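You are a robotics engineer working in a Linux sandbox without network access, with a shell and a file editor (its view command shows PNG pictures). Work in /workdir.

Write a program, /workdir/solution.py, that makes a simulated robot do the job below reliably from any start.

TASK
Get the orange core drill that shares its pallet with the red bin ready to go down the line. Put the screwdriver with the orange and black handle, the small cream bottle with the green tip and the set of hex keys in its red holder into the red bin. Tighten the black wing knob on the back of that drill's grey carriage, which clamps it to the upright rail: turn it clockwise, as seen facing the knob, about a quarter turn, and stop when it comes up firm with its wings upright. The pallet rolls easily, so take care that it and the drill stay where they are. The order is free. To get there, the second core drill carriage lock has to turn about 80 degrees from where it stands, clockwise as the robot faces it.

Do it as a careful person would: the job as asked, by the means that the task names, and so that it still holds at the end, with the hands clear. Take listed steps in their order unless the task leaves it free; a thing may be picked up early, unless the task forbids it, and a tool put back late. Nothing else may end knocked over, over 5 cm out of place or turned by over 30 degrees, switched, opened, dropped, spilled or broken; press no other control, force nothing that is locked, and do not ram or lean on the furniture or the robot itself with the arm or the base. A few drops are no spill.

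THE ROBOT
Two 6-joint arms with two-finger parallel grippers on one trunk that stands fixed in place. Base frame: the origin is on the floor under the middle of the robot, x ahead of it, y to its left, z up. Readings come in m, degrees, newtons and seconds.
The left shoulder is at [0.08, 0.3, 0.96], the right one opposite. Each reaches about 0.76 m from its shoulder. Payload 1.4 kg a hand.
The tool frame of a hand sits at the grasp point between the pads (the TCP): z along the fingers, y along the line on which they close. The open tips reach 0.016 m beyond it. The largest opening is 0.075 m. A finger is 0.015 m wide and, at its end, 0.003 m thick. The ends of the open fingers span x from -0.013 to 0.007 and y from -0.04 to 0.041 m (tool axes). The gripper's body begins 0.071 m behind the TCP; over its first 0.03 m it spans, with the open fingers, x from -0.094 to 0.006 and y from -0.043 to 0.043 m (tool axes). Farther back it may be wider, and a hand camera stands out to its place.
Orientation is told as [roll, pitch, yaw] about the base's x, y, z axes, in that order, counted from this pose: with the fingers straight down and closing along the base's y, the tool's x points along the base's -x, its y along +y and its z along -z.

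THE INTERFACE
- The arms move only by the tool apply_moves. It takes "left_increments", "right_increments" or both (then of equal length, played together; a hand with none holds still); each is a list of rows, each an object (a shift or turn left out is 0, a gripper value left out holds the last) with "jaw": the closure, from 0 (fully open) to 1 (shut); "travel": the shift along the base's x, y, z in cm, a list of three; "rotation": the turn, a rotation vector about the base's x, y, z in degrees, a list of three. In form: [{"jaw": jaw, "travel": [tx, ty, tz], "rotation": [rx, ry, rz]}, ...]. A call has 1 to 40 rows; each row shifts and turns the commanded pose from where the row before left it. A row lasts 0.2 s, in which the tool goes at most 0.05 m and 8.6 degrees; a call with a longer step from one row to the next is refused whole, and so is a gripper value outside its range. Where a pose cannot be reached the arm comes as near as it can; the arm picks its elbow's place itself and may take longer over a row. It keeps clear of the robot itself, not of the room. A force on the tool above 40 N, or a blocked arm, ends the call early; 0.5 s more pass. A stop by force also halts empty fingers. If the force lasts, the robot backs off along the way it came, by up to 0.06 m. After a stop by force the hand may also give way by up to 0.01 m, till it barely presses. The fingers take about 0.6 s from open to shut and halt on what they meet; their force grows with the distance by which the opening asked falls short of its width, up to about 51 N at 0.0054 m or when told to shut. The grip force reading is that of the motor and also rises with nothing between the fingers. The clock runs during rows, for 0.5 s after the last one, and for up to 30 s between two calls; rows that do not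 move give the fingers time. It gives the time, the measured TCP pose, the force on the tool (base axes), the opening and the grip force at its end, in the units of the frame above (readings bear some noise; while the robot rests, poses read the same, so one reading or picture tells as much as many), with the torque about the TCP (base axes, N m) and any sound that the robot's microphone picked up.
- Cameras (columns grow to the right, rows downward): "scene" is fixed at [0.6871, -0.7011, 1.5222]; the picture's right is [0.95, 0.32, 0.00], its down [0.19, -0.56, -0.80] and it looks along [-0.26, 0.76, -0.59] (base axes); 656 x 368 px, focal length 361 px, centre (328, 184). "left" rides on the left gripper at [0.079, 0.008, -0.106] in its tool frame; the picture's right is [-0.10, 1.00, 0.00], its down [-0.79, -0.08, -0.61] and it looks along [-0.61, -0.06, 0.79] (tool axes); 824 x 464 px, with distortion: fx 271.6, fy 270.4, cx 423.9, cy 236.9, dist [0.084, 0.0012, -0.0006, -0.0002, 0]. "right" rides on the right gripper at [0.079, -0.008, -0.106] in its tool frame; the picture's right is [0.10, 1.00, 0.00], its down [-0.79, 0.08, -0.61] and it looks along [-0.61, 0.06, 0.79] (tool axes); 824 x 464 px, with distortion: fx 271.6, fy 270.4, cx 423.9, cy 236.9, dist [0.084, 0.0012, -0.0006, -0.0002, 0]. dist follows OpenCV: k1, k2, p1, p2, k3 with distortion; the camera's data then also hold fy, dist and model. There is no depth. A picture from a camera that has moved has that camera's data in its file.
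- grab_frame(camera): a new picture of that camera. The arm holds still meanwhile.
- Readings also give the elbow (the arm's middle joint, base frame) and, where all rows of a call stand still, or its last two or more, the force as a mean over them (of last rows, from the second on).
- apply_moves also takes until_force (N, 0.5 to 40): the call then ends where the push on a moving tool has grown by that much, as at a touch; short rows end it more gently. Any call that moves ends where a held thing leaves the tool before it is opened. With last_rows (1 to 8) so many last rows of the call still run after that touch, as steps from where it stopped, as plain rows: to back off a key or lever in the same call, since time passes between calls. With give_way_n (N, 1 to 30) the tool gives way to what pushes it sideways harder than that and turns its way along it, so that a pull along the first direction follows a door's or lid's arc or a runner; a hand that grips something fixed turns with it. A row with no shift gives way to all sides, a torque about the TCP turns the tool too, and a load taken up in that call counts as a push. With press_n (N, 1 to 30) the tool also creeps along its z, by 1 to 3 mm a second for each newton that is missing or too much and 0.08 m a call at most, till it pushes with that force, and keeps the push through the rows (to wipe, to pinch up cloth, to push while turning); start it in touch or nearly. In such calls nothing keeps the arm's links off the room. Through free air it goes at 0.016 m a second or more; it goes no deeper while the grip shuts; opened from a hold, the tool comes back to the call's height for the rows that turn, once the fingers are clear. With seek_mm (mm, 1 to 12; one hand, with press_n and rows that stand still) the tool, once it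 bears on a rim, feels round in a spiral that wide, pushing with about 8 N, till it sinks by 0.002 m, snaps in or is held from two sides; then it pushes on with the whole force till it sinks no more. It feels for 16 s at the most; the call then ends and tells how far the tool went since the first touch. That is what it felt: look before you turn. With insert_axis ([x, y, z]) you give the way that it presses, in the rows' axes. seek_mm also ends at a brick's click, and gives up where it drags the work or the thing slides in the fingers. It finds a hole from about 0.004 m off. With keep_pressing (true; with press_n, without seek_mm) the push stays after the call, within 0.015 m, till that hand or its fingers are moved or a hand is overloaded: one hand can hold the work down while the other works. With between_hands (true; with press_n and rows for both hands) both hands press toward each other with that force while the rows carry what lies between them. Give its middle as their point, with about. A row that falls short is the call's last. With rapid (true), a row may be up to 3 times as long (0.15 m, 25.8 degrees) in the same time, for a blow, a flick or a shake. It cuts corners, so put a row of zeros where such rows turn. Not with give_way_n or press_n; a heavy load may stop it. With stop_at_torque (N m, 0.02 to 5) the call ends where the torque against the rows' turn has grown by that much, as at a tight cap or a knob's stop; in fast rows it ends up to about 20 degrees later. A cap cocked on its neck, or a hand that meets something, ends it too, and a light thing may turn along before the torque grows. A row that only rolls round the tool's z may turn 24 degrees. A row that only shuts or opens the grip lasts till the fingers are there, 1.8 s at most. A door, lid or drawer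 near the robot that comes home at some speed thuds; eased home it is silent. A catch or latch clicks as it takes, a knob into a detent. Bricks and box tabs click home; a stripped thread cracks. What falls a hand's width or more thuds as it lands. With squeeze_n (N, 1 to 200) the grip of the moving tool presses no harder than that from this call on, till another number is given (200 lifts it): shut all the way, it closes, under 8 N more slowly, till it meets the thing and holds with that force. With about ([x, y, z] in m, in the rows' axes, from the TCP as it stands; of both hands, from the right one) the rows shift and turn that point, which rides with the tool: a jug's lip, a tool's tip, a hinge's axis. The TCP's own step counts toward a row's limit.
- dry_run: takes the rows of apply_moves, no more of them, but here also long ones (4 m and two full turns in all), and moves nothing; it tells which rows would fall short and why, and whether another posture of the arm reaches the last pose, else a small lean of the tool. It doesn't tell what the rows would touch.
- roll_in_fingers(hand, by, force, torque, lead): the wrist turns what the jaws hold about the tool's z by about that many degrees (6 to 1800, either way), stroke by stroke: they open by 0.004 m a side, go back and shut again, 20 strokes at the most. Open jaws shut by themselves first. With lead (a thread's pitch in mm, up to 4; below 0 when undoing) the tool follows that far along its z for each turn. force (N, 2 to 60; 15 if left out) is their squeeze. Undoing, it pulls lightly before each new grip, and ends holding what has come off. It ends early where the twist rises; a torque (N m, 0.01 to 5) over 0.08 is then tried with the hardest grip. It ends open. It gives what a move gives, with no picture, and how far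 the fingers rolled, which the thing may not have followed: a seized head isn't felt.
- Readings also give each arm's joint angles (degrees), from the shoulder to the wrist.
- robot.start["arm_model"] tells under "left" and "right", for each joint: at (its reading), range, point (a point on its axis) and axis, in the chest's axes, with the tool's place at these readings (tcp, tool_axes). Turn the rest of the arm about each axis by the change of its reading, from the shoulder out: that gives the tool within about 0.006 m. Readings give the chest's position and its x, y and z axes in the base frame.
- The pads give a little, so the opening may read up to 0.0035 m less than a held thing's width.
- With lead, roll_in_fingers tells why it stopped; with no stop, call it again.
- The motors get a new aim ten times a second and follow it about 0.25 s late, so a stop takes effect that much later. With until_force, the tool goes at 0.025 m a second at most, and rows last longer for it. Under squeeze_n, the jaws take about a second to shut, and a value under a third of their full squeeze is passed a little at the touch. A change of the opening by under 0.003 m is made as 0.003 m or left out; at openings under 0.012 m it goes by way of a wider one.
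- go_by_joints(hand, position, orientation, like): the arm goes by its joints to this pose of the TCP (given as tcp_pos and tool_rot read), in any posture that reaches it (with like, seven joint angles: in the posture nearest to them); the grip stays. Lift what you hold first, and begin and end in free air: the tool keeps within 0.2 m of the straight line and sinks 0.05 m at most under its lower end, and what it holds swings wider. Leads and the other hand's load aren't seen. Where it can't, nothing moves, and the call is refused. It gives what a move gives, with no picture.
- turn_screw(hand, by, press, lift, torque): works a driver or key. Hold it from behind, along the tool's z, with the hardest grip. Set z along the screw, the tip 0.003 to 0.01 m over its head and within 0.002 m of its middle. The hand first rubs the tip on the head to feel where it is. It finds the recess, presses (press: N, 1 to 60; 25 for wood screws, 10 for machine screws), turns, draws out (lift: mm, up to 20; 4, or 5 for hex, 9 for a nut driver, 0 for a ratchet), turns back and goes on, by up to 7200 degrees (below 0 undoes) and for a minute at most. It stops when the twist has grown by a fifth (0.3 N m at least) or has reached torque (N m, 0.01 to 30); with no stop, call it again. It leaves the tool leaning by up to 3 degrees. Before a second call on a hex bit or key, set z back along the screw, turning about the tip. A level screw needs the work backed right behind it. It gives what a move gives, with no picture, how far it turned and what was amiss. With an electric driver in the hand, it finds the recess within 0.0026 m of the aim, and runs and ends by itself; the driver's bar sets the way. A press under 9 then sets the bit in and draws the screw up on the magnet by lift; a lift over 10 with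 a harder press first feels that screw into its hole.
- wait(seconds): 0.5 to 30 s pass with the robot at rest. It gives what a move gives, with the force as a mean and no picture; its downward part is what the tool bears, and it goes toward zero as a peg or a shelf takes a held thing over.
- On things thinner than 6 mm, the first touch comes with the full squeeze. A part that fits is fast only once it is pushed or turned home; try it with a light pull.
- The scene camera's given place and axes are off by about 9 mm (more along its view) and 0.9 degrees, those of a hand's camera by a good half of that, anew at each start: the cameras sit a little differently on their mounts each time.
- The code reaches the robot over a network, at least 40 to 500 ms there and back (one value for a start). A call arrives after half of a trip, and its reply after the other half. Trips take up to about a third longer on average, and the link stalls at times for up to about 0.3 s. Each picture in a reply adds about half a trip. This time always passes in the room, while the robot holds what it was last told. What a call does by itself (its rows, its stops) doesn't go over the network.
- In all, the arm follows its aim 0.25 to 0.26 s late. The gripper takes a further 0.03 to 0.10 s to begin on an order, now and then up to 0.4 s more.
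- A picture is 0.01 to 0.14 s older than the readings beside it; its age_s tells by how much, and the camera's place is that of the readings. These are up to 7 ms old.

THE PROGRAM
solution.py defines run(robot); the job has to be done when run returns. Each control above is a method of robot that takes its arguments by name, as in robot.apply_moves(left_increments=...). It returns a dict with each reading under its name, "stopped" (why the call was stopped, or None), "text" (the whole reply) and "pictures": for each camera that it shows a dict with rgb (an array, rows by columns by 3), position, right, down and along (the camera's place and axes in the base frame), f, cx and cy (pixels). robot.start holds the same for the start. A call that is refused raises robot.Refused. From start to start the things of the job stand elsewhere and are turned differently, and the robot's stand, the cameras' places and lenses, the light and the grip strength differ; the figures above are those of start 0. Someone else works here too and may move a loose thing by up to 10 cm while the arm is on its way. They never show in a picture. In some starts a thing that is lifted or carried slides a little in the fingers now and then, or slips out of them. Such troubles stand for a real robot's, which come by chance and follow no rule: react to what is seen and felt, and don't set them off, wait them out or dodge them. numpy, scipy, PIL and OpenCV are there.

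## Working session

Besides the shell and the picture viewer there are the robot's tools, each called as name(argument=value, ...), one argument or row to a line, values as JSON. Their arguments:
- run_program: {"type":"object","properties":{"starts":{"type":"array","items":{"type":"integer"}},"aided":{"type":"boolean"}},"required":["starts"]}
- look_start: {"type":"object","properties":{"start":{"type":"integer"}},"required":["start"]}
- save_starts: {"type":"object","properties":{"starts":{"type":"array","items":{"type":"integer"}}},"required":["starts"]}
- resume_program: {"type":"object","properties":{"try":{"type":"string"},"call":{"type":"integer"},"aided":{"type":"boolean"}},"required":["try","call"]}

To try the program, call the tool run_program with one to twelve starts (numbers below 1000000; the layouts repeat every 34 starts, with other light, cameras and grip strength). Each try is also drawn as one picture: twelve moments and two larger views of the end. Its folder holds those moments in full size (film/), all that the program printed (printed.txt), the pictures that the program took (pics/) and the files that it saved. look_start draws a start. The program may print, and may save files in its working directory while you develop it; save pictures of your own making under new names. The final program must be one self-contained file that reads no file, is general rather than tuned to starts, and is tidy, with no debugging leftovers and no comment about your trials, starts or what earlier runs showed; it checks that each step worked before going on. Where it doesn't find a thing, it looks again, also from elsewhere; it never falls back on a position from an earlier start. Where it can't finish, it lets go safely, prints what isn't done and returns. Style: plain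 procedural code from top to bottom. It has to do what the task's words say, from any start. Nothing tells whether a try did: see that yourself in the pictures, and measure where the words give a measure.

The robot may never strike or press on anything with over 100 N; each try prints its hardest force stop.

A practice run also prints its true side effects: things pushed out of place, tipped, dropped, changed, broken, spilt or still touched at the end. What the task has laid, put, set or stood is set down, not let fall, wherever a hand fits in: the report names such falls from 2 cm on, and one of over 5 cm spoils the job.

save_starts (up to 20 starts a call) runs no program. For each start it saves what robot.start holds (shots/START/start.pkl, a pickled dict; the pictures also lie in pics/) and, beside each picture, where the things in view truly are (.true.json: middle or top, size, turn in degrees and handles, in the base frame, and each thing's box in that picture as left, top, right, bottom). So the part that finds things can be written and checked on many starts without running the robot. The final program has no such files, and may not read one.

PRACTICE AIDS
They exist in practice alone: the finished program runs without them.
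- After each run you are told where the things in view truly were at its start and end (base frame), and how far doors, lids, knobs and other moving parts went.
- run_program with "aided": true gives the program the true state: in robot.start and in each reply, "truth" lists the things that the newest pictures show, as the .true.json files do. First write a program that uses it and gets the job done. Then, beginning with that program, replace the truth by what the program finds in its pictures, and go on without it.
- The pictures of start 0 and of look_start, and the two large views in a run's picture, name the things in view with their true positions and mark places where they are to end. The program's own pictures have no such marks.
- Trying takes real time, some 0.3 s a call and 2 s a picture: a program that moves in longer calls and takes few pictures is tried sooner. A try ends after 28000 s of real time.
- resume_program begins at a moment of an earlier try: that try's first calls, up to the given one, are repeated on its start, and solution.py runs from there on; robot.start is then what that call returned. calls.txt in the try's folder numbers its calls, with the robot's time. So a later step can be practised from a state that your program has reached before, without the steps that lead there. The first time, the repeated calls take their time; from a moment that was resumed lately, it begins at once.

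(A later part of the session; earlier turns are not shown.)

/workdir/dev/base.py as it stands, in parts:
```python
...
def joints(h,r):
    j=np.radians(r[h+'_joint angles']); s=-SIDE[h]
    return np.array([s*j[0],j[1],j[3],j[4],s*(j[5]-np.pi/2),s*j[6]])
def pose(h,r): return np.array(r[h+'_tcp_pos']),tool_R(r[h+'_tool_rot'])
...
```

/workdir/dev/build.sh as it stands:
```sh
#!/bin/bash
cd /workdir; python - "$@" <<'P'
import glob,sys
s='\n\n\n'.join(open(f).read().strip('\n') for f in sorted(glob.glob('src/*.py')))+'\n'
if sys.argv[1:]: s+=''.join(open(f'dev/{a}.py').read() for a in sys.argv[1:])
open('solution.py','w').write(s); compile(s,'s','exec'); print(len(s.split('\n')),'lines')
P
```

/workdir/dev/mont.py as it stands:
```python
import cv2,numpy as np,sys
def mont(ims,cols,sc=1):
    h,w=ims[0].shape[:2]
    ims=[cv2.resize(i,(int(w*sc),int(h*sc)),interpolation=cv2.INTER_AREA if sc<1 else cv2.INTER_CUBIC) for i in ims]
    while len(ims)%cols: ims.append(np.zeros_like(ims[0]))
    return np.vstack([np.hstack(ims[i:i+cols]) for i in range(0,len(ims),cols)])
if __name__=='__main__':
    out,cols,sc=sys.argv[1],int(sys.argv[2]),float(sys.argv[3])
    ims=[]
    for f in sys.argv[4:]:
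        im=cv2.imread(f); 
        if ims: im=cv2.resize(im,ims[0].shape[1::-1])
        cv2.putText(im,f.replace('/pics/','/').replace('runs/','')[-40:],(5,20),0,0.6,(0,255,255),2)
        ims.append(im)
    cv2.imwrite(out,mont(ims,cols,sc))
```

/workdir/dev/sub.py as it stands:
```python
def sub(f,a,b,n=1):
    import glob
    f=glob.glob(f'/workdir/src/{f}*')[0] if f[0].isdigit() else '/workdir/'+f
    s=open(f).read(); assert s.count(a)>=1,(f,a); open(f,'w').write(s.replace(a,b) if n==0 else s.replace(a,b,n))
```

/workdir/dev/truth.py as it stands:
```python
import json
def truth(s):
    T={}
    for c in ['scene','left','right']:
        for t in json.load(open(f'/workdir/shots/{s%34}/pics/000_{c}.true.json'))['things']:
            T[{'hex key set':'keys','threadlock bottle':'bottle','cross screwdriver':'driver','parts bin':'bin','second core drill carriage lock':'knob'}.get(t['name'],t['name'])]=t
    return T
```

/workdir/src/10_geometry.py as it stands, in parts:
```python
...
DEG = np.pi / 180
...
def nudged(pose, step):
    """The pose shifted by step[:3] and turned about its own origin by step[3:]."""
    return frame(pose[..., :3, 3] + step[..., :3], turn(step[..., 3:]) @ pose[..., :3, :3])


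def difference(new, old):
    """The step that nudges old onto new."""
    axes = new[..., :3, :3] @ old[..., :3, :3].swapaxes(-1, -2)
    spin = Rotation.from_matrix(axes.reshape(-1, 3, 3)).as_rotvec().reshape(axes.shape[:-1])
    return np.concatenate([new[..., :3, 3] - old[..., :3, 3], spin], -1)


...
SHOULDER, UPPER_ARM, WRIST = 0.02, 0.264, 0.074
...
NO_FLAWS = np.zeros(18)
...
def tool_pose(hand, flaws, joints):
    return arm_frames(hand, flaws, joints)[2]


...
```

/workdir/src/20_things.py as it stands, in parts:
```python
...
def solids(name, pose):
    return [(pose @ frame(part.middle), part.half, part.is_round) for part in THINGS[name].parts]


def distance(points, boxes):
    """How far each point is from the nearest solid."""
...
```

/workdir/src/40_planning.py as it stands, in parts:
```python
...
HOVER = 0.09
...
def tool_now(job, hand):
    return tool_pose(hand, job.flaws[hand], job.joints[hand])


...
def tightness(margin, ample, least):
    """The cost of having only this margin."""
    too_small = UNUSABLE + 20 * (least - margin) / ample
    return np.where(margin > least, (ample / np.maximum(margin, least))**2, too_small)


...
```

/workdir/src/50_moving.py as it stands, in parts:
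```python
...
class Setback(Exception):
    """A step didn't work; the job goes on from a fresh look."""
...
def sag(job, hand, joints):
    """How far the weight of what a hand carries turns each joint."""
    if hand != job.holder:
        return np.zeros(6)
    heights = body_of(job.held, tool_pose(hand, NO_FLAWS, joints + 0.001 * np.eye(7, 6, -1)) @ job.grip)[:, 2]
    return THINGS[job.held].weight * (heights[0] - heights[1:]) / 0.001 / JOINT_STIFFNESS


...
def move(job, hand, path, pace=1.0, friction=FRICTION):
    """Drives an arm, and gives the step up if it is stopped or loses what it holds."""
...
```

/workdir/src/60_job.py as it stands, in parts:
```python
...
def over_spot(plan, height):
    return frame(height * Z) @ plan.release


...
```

```bash
cd /workdir/dev && cat > desync.py <<'E'
import gzip,pickle,numpy as np,sys,glob
from load import *
np.set_printoptions(precision=1,suppress=True,linewidth=220)
D=np.pi/180; allerr=[]
for f in sorted(sum([glob.glob(f'../runs/{r}*/job.pkl.gz') for r in sys.argv[1:]],[])):
    try: job=pickle.load(gzip.open(f))
    except Exception as e: continue
    last={}
    for d in getattr(job,'drives',[]):
        e=(d['aim']+d['sag']-d['joints'])/D
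        p=difference(tool_pose(d['hand'],NO_FLAWS,d['joints']),tool_pose(d['hand'],NO_FLAWS,d['aim']+d['sag']))
        big=norm(p[:3])+0.1*norm(p[3:])
        if len(d['rows'])>3 and not d['stopped']: allerr.append(big)
        flag=big>0.028 or d['aim'][2]<29*D or 'out of reach' in d['text']
        if flag and last.get(d['hand'],0)<3: print(f[8:-11],round(d['t']),d['hand'],len(d['rows']),'aim',d['aim']/D,'e',e,f'{big*1000:.0f}',d['F'],d['held'],(d['stopped'] or '')[:20],'OOR' if 'out of reach' in d['text'] else '')
        last[d['hand']]=last.get(d['hand'],0)+1 if flag else 0
print(len(allerr),np.percentile(allerr,[50,90,99,99.5,99.9])*1000)
E
OMP_NUM_THREADS=1 python desync.py 015 016 017 018 022 | cut -c1-220 | tail -70
```

```text
015_start24 153 right 1 aim [  47.6   75.2   44.    41.5  -26.4 -102.8] e [ 0.2  1.4  1.   1.2  0.3 -0.4] 33 [2.0, 1.6, 3.1] None  
015_start25 427 right 3 aim [13.7 49.7 95.9 -3.7 10.4 16. ] e [ 0.   2.2  0.6  1.3 -0.4  0.4] 38 [-3.8, -1.7, 5.9] hex keys  
015_start25 428 right 2 aim [13.7 50.4 96.3 -2.3 10.2 16. ] e [ 0.   2.2  0.5  1.4 -0.4  0.3] 37 [-3.1, -0.8, 7.2] None  
015_start25 430 right 1 aim [13.7 50.4 96.3 -2.3 10.2 16. ] e [ 0.1  2.4  0.6  1.3 -0.5  0.4] 40 [0.5, 0.2, 0.5] None  OOR
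015_start26 202 right 3 aim [46.7 72.2 46.2 34.4 30.5 87.7] e [ 0.   1.2  1.   0.7 -0.7 -0.2] 29 [-0.1, -2.5, 3.2] screwdriver  
015_start26 204 right 2 aim [46.7 72.5 46.4 34.9 30.2 87.6] e [ 0.1  1.2  0.9  0.8 -0.7 -0.1] 28 [-4.4, -5.4, 3.7] None  
015_start26 206 right 1 aim [46.7 72.5 46.4 34.9 30.2 87.6] e [ 0.2  1.2  0.4  1.2 -0.8 -0.1] 26 [-6.5, -7.7, 0.5] None  OOR
015_start26 261 right 3 aim [43.2 70.8 57.1  1.6 -5.8 14. ] e [-0.3  2.   0.6  0.1  0.6 -0.3] 35 [-5.5, -5.8, 3.2] hex keys  
015_start26 262 right 2 aim [43.2 71.7 57.7  3.3 -5.6 13.8] e [-0.3  1.9  0.5  0.6  0.7 -0.3] 34 [-8.7, -6.7, 6.9] None  
015_start26 264 right 1 aim [43.2 71.7 57.7  3.3 -5.6 13.8] e [-0.5  2.   0.7  1.   1.2 -0.3] 40 [0.3, 1.0, 0.5] None  OOR
015_start31 118 left 1 aim [-38.9  32.1  83.9 -25.  -40.6   5.1] e [-0.3  1.1 -0.7  0.3 -0.4  4.7] 15 [-0.2, 0.2, 0.3] None  OOR
016_start10 188 left 8 aim [-28.6  74.1  32.8  19.9  25.5  54.9] e [ 0.3 -2.1 -3.3  5.6  0.1  0.3] 33 [-10.5, 4.6, 1.3] screwdriver stopped in row 7 (le 
016_start18 395 left 9 aim [-16.2  50.5  96.1  -3.6 -23.6 -25.6] e [-0.1  3.7  0.2 -0.9  1.  -0.6] 39 [-8.3, 2.8, 11.0] hex keys  
016_start18 397 left 6 aim [-16.2  51.2  95.4  -3.8 -23.3 -26.5] e [-0.1  4.1 -0.3 -0.7  1.4 -1.2] 41 [-8.9, 2.4, 11.0] hex keys  
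016_start18 420 left 11 aim [-16.4  48.7 102.  -13.4 -15.1 -22. ] e [-0.2  3.4  0.1  1.5  0.7 -0.4] 47 [-8.5, 2.1, 8.8] hex keys  
016_start18 422 left 7 aim [-16.6  49.4 102.7 -12.7 -14.4 -22.4] e [-0.3  4.   0.7  2.6  1.4 -0.8] 66 [-6.2, 2.2, 11.3] hex keys  
016_start18 447 left 10 aim [-14.5  53.4  89.7  -1.5 -12.5 -14.1] e [-0.1  3.4 -0.2  1.4  0.3 -0.4] 44 [-7.3, 2.0, 6.9] hex keys  
016_start18 449 left 6 aim [-14.4  54.1  89.   -0.8 -12.  -14.2] e [-0.   3.6  0.2  1.2  0.8 -0.5] 49 [-7.8, 1.9, 9.0] hex keys  
016_start18 450 left 2 aim [-14.4  54.8  89.4   0.5 -11.8 -14.2] e [-0.   3.4  0.4  1.1  0.8 -0.5] 48 [-4.9, 0.5, 9.6] None  
016_start18 547 left 11 aim [-17.1  45.6 104.4 -15.9 -27.4 -20.9] e [ 0.1  3.3  1.2  7.2  1.2 -0.1] 88 [-1.8, 1.0, 8.2] bottle  
016_start18 550 left 12 aim [-17.1  46.2 104.8 -15.2 -26.9 -20.8] e [0.  3.7 1.2 9.  1.6 0.1] 103 [-0.4, 0.1, 9.0] bottle  
016_start18 566 left 9 aim [-18.8  42.4 110.7 -18.5 -28.9 -22.3] e [ 0.2  4.   1.2  6.   3.4 -0.4] 89 [-5.4, 1.3, 12.7] bottle  
016_start18 569 left 12 aim [-19.3  43.1 111.  -17.8 -28.2 -22.6] e [-0.1  4.3  1.6  7.8  4.1 -0.7] 105 [-2.2, 2.3, 12.2] bottle  
016_start25 194 left 3 aim [-4.5 55.8 78.  33.  23.1 86. ] e [ 0.1  1.8  0.8  0.5 -1.3 -0.2] 31 [-0.2, 0.1, 3.4] screwdriver  
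016_start25 195 left 2 aim [-4.5 56.1 78.1 33.2 23.1 85.9] e [ 0.1  1.3  0.9  0.7 -1.4  0.1] 28 [-0.1, 0.4, 2.4] None  
016_start25 280 left 2 aim [-31.3  66.5  62.3  26.5 -22.5 -33.1] e [ 0.3  1.3  0.7  1.4 -0.6 -0.4] 29 [-2.6, -0.4, 2.6] None  
016_start25 281 left 2 aim [-31.2  66.8  62.3  26.7 -22.6 -33.2] e [ 0.4  1.5  0.8  1.5 -0.7 -0.5] 33 [0.4, -2.3, 3.1] None  
016_start26 173 right 3 aim [ 43.6  72.7  46.9  33.5  -6.5 -94.5] e [ 0.1  1.6  0.2  1.2  0.3 -0.4] 28 [-1.4, -1.4, 2.9] screwdriver  
016_start26 176 right 1 aim [ 43.6  73.1  47.1  34.1  -6.6 -94.4] e [ 0.2  1.8  0.5  2.   0.8 -0.6] 38 [5.5, 5.2, -1.1] None  OOR
016_start4 270 left 1 aim [  -6.8   68.4   56.4   38.8   -7.3 -106.8] e [ 0.2  2.  -0.3  2.1  0.5 -0.1] 32 [3.6, -1.1, 0.8] None  
016_start5 350 left 2 aim [-13.2  48.7  99.5  -9.3  33.3  35.2] e [ 0.   1.8  0.7  0.6 -0.3 -0.1] 31 [-0.1, 0.4, 5.2] bottle  
016_start5 351 left 2 aim [-13.2  48.9  99.6  -8.9  33.2  35.2] e [ 0.   1.8  0.6  0.8 -0.4 -0. ] 31 [-1.4, 0.7, 6.4] None  
017_start40 293 left 3 aim [-14.6  65.1  61.   27.1   1.4 -30.3] e [-0.1  1.5  0.5  2.1 -0.9 -0. ] 34 [-9.4, 1.8, 3.6] screwdriver  
017_start40 294 left 2 aim [-14.6  65.4  61.2  27.4   1.2 -30.2] e [ 0.1  1.6 -0.   2.7 -0.6  0.1] 32 [2.3, 0.3, 1.8] None  
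017_start43 757 left 9 aim [-50.7  52.3  92.6  -9.2 -30.5 -32.2] e [-0.1  2.5 -0.1  1.4  1.1  0.1] 36 [-4.3, 4.4, 4.7] hex keys  
017_start43 759 left 5 aim [-50.3  52.9  91.9  -8.5 -29.3 -32.9] e [ 0.2  3.  -0.6  1.9  2.1 -0.4] 41 [-4.2, 3.5, 4.4] hex keys  
017_start43 779 left 9 aim [-50.2  56.2  83.2   2.8 -38.9 -45.4] e [-0.1  2.6 -0.8  1.5  1.  -0.4] 31 [-2.9, 3.9, 3.5] hex keys  
017_start43 780 left 4 aim [-49.7  56.9  82.    3.5 -37.8 -45.5] e [ 0.3  2.9 -0.9  1.1  2.1 -0.3] 33 [-6.1, 5.2, 4.4] hex keys  
017_start46 144 right 3 aim [42.5 73.1 52.4 13.9 -3.2 20.1] e [ 0.1  2.2  0.5 -0.6 -0.4  0.2] 30 [-4.7, -4.7, 4.2] screwdriver  
017_start46 145 right 2 aim [42.5 73.4 52.6 14.3 -3.1 20. ] e [ 0.1  2.1  0.3 -0.2 -0.4  0.2] 30 [0.1, 0.8, 5.4] None  
017_start46 146 right 1 aim [42.5 73.4 52.6 14.3 -3.1 20. ] e [ 0.   2.   0.7 -0.1  0.2 -0.1] 32 [-5.0, -4.1, 3.8] None  
017_start52 324 left 8 aim [-11.8  42.6  80.   33.6   4.9 -22. ] e [ 6.6  0.6  7.6 -6.4  7.5 11.6] 74 [4.3, -1.0, -1.0] hex keys stopped in row 5 (le 
017_start55 134 left 1 aim [-33.7  50.3  52.4 -15.  -35.8   6.5] e [-0.3  0.7  0.6 -0.2  0.   5.7] 23 [0.1, 0.4, 0.3] None  OOR
017_start55 160 left 14 aim [-25.3  42.   72.9  58.3 -30.8 -99.5] e [ 12.3  -8.7  11.1  20.5   0.4 -38.8] 227 [-1.4, 0.4, 0.6] screwdriver stopped in row 5 (le 
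017_start55 388 left 2 aim [-12.   45.3 100.7  -3.4  -1.3  -4.9] e [ 0.1  1.6  0.6  1.2  0.5 -0.2] 29 [-3.7, 1.6, 1.9] hex keys  
017_start55 390 left 2 aim [-12.   46.  101.2  -2.1  -1.3  -4.9] e [ 0.   1.5  0.7  1.1  0.3 -0.3] 28 [-3.7, 0.7, 3.3] None  
018_start43 157 right 1 aim [  41.6   71.5   49.4   30.7   -9.3 -100.7] e [ 0.1  1.6  0.4  0.8  0.6 -0.2] 29 [-0.5, 0.4, 0.0] None  
018_start43 190 left 8 aim [-14.7  75.4  23.   33.7  35.5  51.4] e [ 0.1  1.8 -2.2  1.4 -0.6 -0.1] 13 [-17.4, 5.3, -0.4] hex keys  
018_start43 207 left 3 aim [-49.3  55.6  85.4   1.3 -34.  -40.9] e [ 0.3  2.   0.9  1.1  1.6 -0. ] 38 [-3.6, 5.3, 2.8] hex keys  
018_start43 208 left 2 aim [-49.3  56.4  85.8   2.8 -33.1 -40.9] e [ 0.4  1.6  0.7  1.3  1.4 -0. ] 34 [-1.9, 0.5, 3.6] None  
018_start43 210 left 1 aim [-49.3  56.4  85.8   2.8 -33.1 -40.9] e [ 0.4  1.7  0.8  1.2  1.6 -0. ] 36 [-1.1, 0.8, 1.2] None  OOR
018_start45 178 right 3 aim [44.7 73.6 55.8  8.6 37.8 73.2] e [-0.2  1.6  0.6  1.1 -0.3 -0.3] 34 [-3.4, -4.3, 3.6] screwdriver  
018_start45 179 right 2 aim [44.7 74.  56.   9.4 37.5 73.2] e [-0.2  1.4  1.1  0.5 -0.3 -0.5] 33 [-4.9, -4.6, 4.2] None  
018_start55 143 left 1 aim [-33.5  50.   53.2 -15.5 -35.5   6.5] e [-0.   1.1 -0.2  0.1  0.1  5.8] 23 [-0.7, 0.1, -0.9] None  OOR
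018_start62 124 left 1 aim [-36.5  38.8  72.2 -22.9 -37.2   7.2] e [-0.2  1.2 -1.   0.9  0.3  3.9] 17 [-0.5, 0.0, -0.4] None  OOR
018_start62 169 right 2 aim [47.8 75.7 48.  21.6 28.  72.3] e [-0.2  1.7  0.4  0.4  0.3 -0.4] 30 [-1.3, -1.7, 1.7] screwdriver  
018_start62 170 right 2 aim [47.8 76.  48.3 22.3 27.7 72.2] e [-0.2  1.8 -0.1  1.   0.4 -0.5] 29 [-3.2, -3.1, 3.0] None  
018_start66 178 right 2 aim [41.7 70.9 50.8 27.4 11.1 58.9] e [ 0.   1.6  0.8 -0.1  1.   0.2] 28 [-4.3, -4.8, 3.4] screwdriver  
018_start77 155 left 3 aim [-12.2  40.2 105.5   7.8  20.3  19.9] e [ 0.1  1.1  1.   1.9 -1.1  0.1] 31 [1.2, 0.1, 1.9] screwdriver  
018_start77 252 left 4 aim [-14.3  86.9  25.8  25.6  35.8  53.3] e [ 0.1  3.2 -0.9  4.1 -0.1  0.9] 55 [-2.4, 0.5, 3.2] None  
018_start77 254 left 6 aim [-14.8  87.6  25.5  25.8  35.2  53.5] e [-0.2  1.8 -1.6  2.5 -0.2  0.1] 22 [-27.3, 7.0, 6.2] None  
018_start77 254 left 3 aim [-14.8  87.6  25.5  25.8  35.7  52.7] e [-0.3 -0.1 -0.8  1.9  0.5 -0.6] 9 [11.9, -1.9, -3.5] None stopped in row 1 (le 
018_start77 355 right 8 aim [ 22.8  75.5  23.   31.  -28.6 -40.1] e [-0.1 -0.4 -0.4 -0.4 -0.2  0.1] 10 [-3.7, -1.8, -3.8] hex keys  
022_start1029 153 right 37 aim [  41.9   66.9   35.6   48.9   -6.1 -100.4] e [  22.3   23.8  -35.9   -6.3  -15.7 -155.7] 559 [2.6, 0.1, 0.3] screwdriver stopped in row 6 (ri 
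022_start1029 454 left 5 aim [-14.5  85.9  28.1  23.5  33.6  51.6] e [-0.2  1.1  4.1  1.8 -1.1  0.4] 64 [-13.9, 3.6, 7.0] None  
022_start1029 455 left 7 aim [-15.   86.1  29.2  23.7  33.9  51.6] e [-0.8  0.1  3.1  2.6 -3.3  0.6] 48 [-14.4, 3.8, -1.0] None stopped in row 2 (le 
022_start1029 667 left 8 aim [-13.7  75.5  23.   36.3  36.7  55.1] e [ 0.1  0.9 -2.3 -0.2 -0.5 -0. ] 12 [-32.1, 6.6, -3.7] hex keys  
022_start1029 676 left 20 aim [-42.   50.5  68.3  16.3 -28.4 -32. ] e [ -0.8   1.3 -10.4   8.7  -4.8   2.8] 50 [6.0, -4.6, -3.2] hex keys  
022_start1029 686 left 5 aim [-42.8  47.5  70.8  13.7 -30.6 -31. ] e [ -0.9   1.2 -11.6   8.5  -5.7   3.9] 64 [-0.7, 1.0, -3.3] hex keys  
3793 [ 7.3 13.9 43.3 48.6 70.4]
```

```bash
cd /workdir/dev && for s in 1021 1019; do ls ../runs/020_start$s/pics/*.png | sed 's/.*pics.//; s/.png//' | tail -n +18 | tr '\n' ' '; echo; awk '$1>50{printf "%s:%s%s ", $1,$2,($4=="grab_frame"?"G":($4=="apply_moves"?"":"J"))}' ../runs/020_start$s/calls.txt; echo; done
```

```text
047_right 050_right 070_right 075_left 078_left 089_left 091_left 094_left 097_left 099_left 104_right 106_right 109_right 112_right 114_right 119_left 121_left 131_left 133_left 135_left 138_left 140_left 143_right 146_right 148_right 150_right 152_right 157_left 159_left 167_left 177_left 180_left 182_left 189_left 200_left 203_left 205_left 213_left 224_left 
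51:138.3 52:139.9 53:141.7 54:142.1G 55:149.5 56:150.9 57:156.6 58:157.0G 59:160.6 60:160.9G 61:163.9 62:165.2 63:166.5 64:169.6 65:171.5 66:174.2 67:179.0 68:184.2 69:184.6G 70:188.1 71:188.5G 72:193.5 73:194.0G 74:202.9 75:203.2G 76:208.4 77:208.8G 78:214.2 79:218.5 80:221.4 81:221.7G 82:225.1 83:225.4G 84:229.7 85:230.1G 86:237.4 87:237.7G 88:242.1 89:242.4G 90:253.8 91:255.2 92:260.7 93:261.0G 94:264.6 95:264.9G 96:268.8 97:270.1 98:273.2 99:274.7 100:276.9 101:282.3 102:287.3 103:287.7G 104:291.4 105:291.7G 106:296.4 107:296.7G 108:303.3 109:303.7G 110:308.5 111:308.8G 112:313.9 113:318.2 114:318.5G 115:322.6 116:322.9G 117:327.2 118:327.6G 119:334.0 120:334.3G 121:339.0 122:339.3G 123:348.4 124:349.8 125:355.1 126:355.5G 127:359.4 128:359.8G 129:363.4 130:364.8 131:366.0 132:368.3 133:370.3 134:376.2 135:376.5G 136:380.3 137:381.7 138:382.9 139:385.8 140:387.1 141:388.3 142:389.9 143:391.6 144:391.9G 145:396.1 146:400.4 147:400.7G 148:404.7 149:405.0G 150:409.0 151:410.2 152:412.8 153:415.0 154:421.4 155:421.8G 156:425.4 157:426.6 158:427.8 159:430.6 160:431.9 161:433.2 162:434.4 163:436.0 164:437.7 165:438.1G 166:443.4 167:448.5 168:448.9G 169:451.7 170:452.0G 171:455.1 172:456.4 173:457.6 174:460.4 175:462.6 176:468.4 177:468.8G 178:472.9 179:474.2 180:475.6 181:478.7 182:479.9 183:481.2 184:482.5 185:484.3 186:485.9 187:486.3G 188:492.7 
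047_right 050_right 069_right 073_right 076_right 083_right 093_right 098_left 100_left 109_left 120_left 125_right 127_right 136_right 147_right 153_left 155_left 157_left 160_left 162_left 167_right 169_right 171_right 173_right 176_right 181_left 183_left 190_left 199_left 208_left 210_left 220_left 
51:121.7 52:123.3 53:123.4G 54:131.9 55:136.2 56:136.3G 57:139.6 58:139.6G 59:142.4 60:143.4 61:145.0 62:146.8 63:154.4 64:154.5G 65:158.6 66:159.6 67:162.4 68:163.4 69:164.4 70:165.8 71:167.4 72:168.8 73:168.9G 74:176.9 75:177.9 76:181.7 77:181.8G 78:185.0 79:185.1G 80:188.3 81:189.3 82:190.3 83:191.7 84:193.5 85:198.5 86:198.5G 87:202.1 88:203.0 89:204.2 90:206.8 91:207.8 92:208.8 93:209.8 94:211.2 95:212.6 96:212.7G 97:222.4 98:223.4 99:228.7 100:228.8G 101:231.6 102:231.7G 103:234.9 104:236.0 105:237.2 106:238.6 107:240.6 108:249.4 109:249.5G 110:253.1 111:254.3 112:255.3 113:257.9 114:259.1 115:260.1 116:262.1 117:263.6 118:265.0 119:265.1G 120:268.2J 121:274.9 122:278.9 123:281.7 124:281.8G 125:285.9 126:286.0G 127:290.6 128:290.7G 129:297.0 130:297.1G 131:301.6 132:301.7G 133:306.4 134:310.2 135:313.6 136:313.7G 137:317.4 138:317.4G 139:322.1 140:322.2G 141:328.0 142:328.1G 143:331.5 144:331.6G 145:346.2 146:347.4 147:352.6 148:352.7G 149:356.0 150:356.1G 151:358.9 152:359.8 153:361.1 154:363.9 155:365.7 156:370.6 157:370.6G 158:373.5 159:374.5 160:375.5 161:378.1 162:380.3 163:382.5 164:386.2 165:386.3G 166:389.4 167:390.4 168:391.4 169:394.0 170:396.2 171:398.6 172:402.8 173:402.8G 174:410.4 175:410.5G 176:414.3 177:415.3 178:417.9 179:419.1 180:420.1 181:421.2 182:422.6 183:424.0 184:424.1G 185:429.2 
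```

```bash
cd /workdir/dev && P=../runs/020_start1021/pics; python mont.py /tmp/m.png 3 0.7 $P/070_right.png $P/075_left.png $P/078_left.png $P/089_left.png $P/119_left.png $P/121_left.png $P/131_left.png $P/157_left.png $P/159_left.png;  P=../runs/020_start1019/pics; python mont.py /tmp/m2.png 3 0.7 $P/147_right.png $P/153_left.png $P/181_left.png $P/190_left.png $P/199_left.png $P/208_left.png $P/210_left.png $P/220_left.png
```

```text
(no output)
```

View /tmp/m.png

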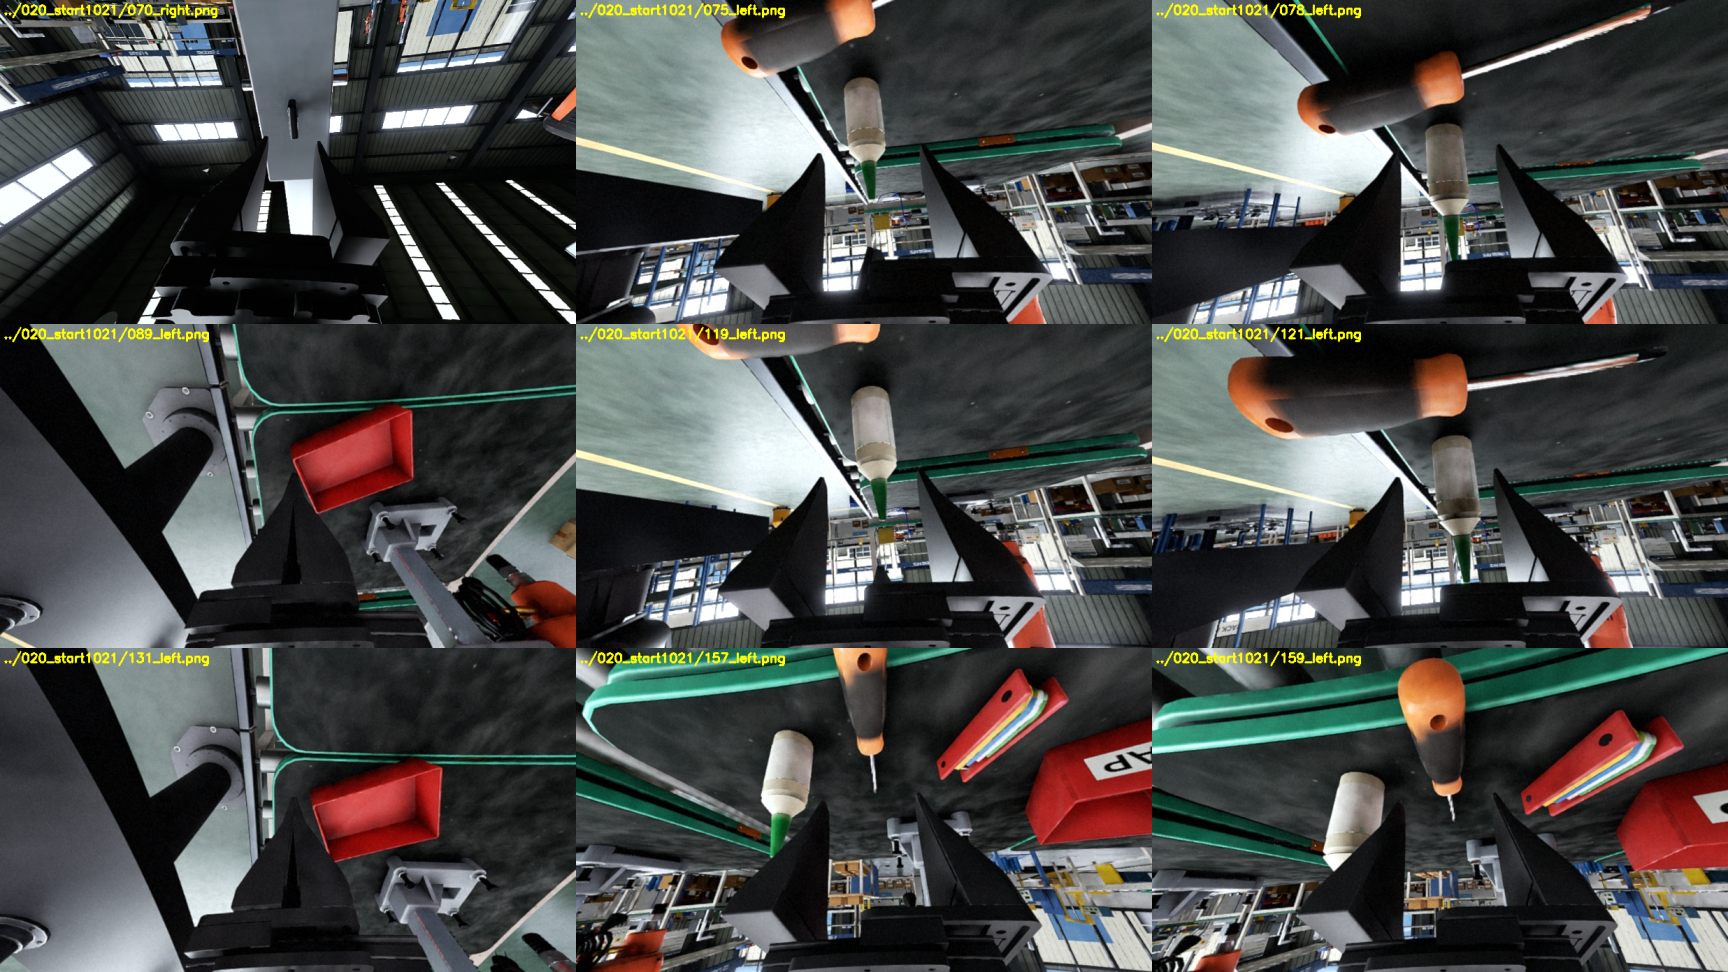

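View /tmp/m2.png

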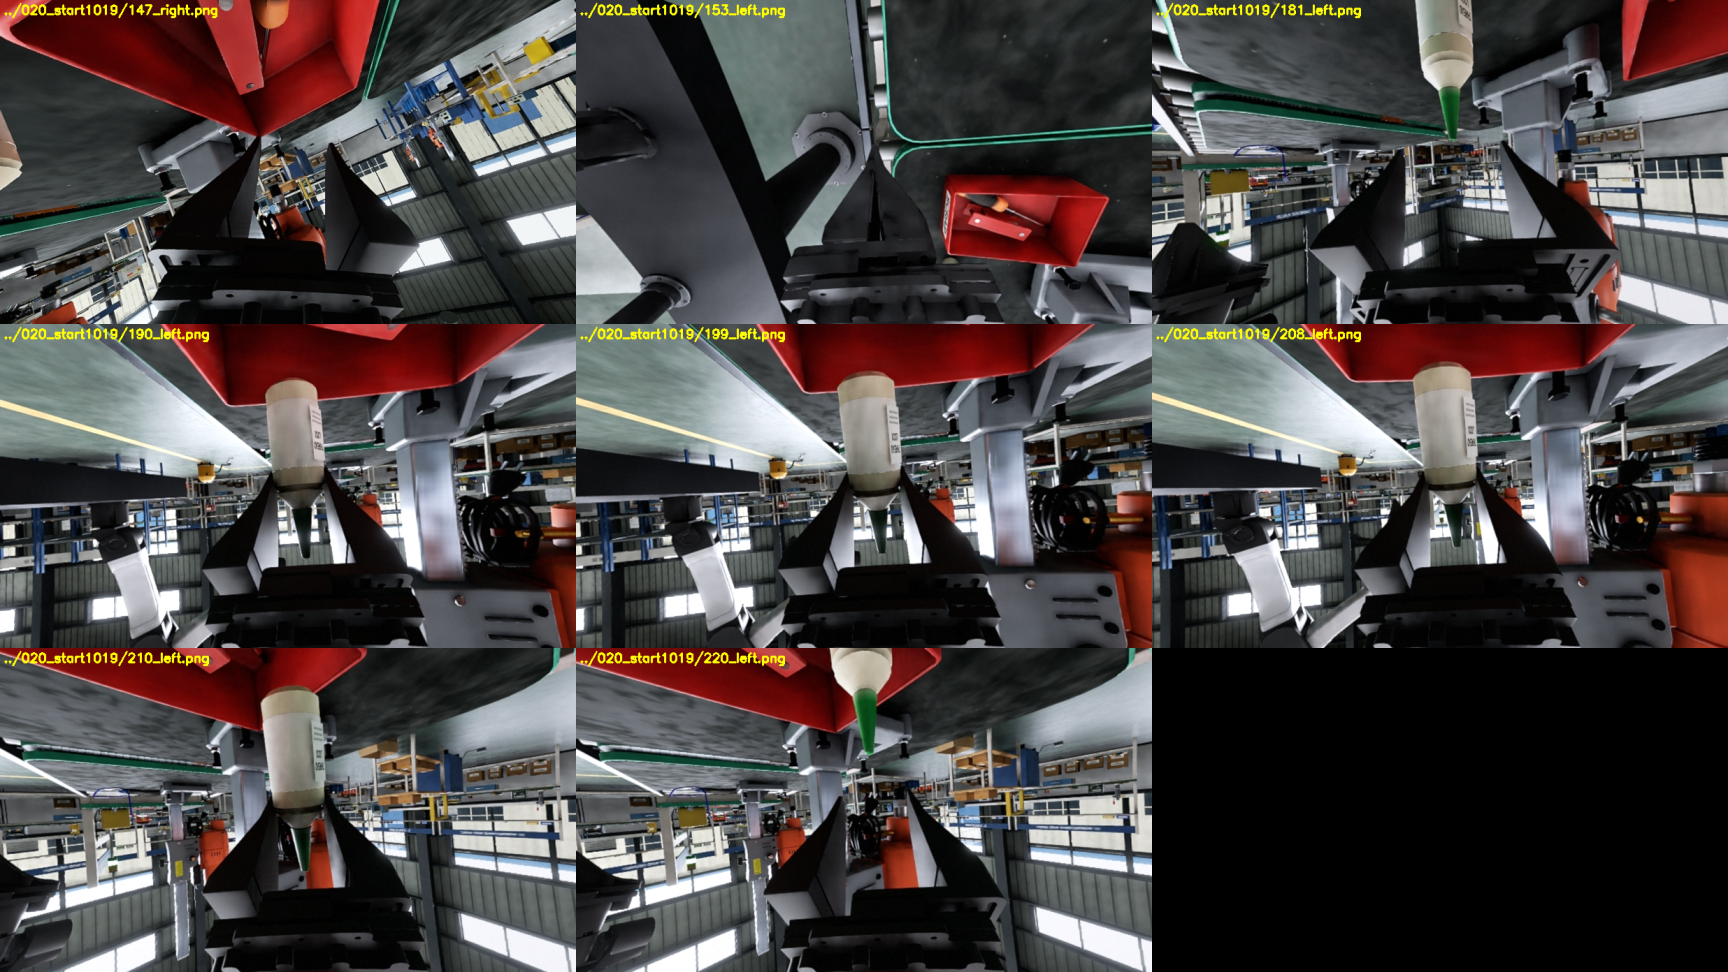

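```bash
cd /workdir/dev && python - <<'E'
import sys
sys.path.insert(0,'/workdir/dev')
from sub import sub
sub('10','''def joints_for(hand, flaws, tool):
    """The joint readings that put the tool there, or as near as a nearly straight elbow gets it."""''',
'''def joints_for(hand, flaws, tool, least_bend=10 * DEG):
    """The joint readings that put the tool there, or as near as it gets with the elbow's least bend."""''')
sub('10','''    bend = np.arccos(np.clip((out**2 + up**2 - UPPER_ARM**2 - fore**2) / (2 * UPPER_ARM * fore), -1, 0.984))
''','''    cosine = (out**2 + up**2 - UPPER_ARM**2 - fore**2) / (2 * UPPER_ARM * fore)
    bend = np.arccos(np.clip(cosine, -1, np.cos(least_bend)))
''')
sub('10','''def placed(pose, points):''','''def apart(one, other):
    """How far two poses are from each other, with a turn counted by how far it takes a hand's length."""
    step = difference(one, other)
    return norm(step[:3]) + 0.1 * norm(step[3:])


def placed(pose, points):''')
sub('40','''        apart = distance(poses[:, :3, 3], solids(away_from, job.pose[away_from]))''','''        away = distance(poses[:, :3, 3], solids(away_from, job.pose[away_from]))''')
sub('40','''tightness(apart, 0.12''','''tightness(away, 0.12''')
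sub('50','''    path = joints_for(hand, job.flaws[hand], nudged(start, np.outer(shares, step)))
''','''    path = joints_for(hand, job.flaws[hand], nudged(start, np.outer(shares, step)), 17 * DEG)
''')
sub('50','''        error = difference(tool, tool_now(job, hand))
        if norm(error[:3]) + 0.1 * norm(error[3:]) < 0.0022:
''','''        if apart(tool_pose(hand, job.flaws[hand], path[-1]), tool_now(job, hand)) < 0.0022:
''')
sub('50','''    if reply["stopped"] or "out of reach" in reply["text"]:
        job.unsure.add(hand)
''','''    if reply["stopped"] or "out of reach" in reply["text"] or is_off_aim(job, hand):
        job.unsure.add(hand)
''')
sub('50','''def send(job, hand, rows, **options):''','''def is_off_aim(job, hand):
    """Whether an arm is farther from its aim than friction and sag explain."""
    return apart(*tool_pose(hand, NO_FLAWS, np.array([job.joints[hand], job.aim[hand] + job.sag[hand]]))) > 0.03


def send(job, hand, rows, **options):''')
sub('50','''    move(job, hand, [*bends, goal], 0.8 if job.held else 1.0)
''','''    move(job, hand, [*bends, goal], 0.8 if job.held else 1.0)
    if is_off_aim(job, hand):
        raise Setback(f"the {hand} arm fell short")
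''')
sub('60','''        step = difference(over_spot(plan, HOVER), tool_now(job, hand))
        if norm(step[:3]) + 0.1 * norm(step[3:]) < 0.035:
''','''        if apart(over_spot(plan, HOVER), tool_now(job, hand)) < 0.035:
''')
E
cd .. && dev/build.sh hook && awk 'length>112' src/*.py; grep -n "apart" src/*.py
```

```text
1679 lines
src/10_geometry.py:55:def apart(one, other):
src/20_things.py:82:    """Points about a step apart on a thing's parts, and the paint of each."""
src/50_moving.py:28:    return apart(*tool_pose(hand, NO_FLAWS, np.array([job.joints[hand], job.aim[hand] + job.sag[hand]]))) > 0.03
src/50_moving.py:124:        if apart(tool_pose(hand, job.flaws[hand], path[-1]), tool_now(job, hand)) < 0.0022:
src/60_job.py:209:        if apart(over_spot(plan, HOVER), tool_now(job, hand)) < 0.035:
```

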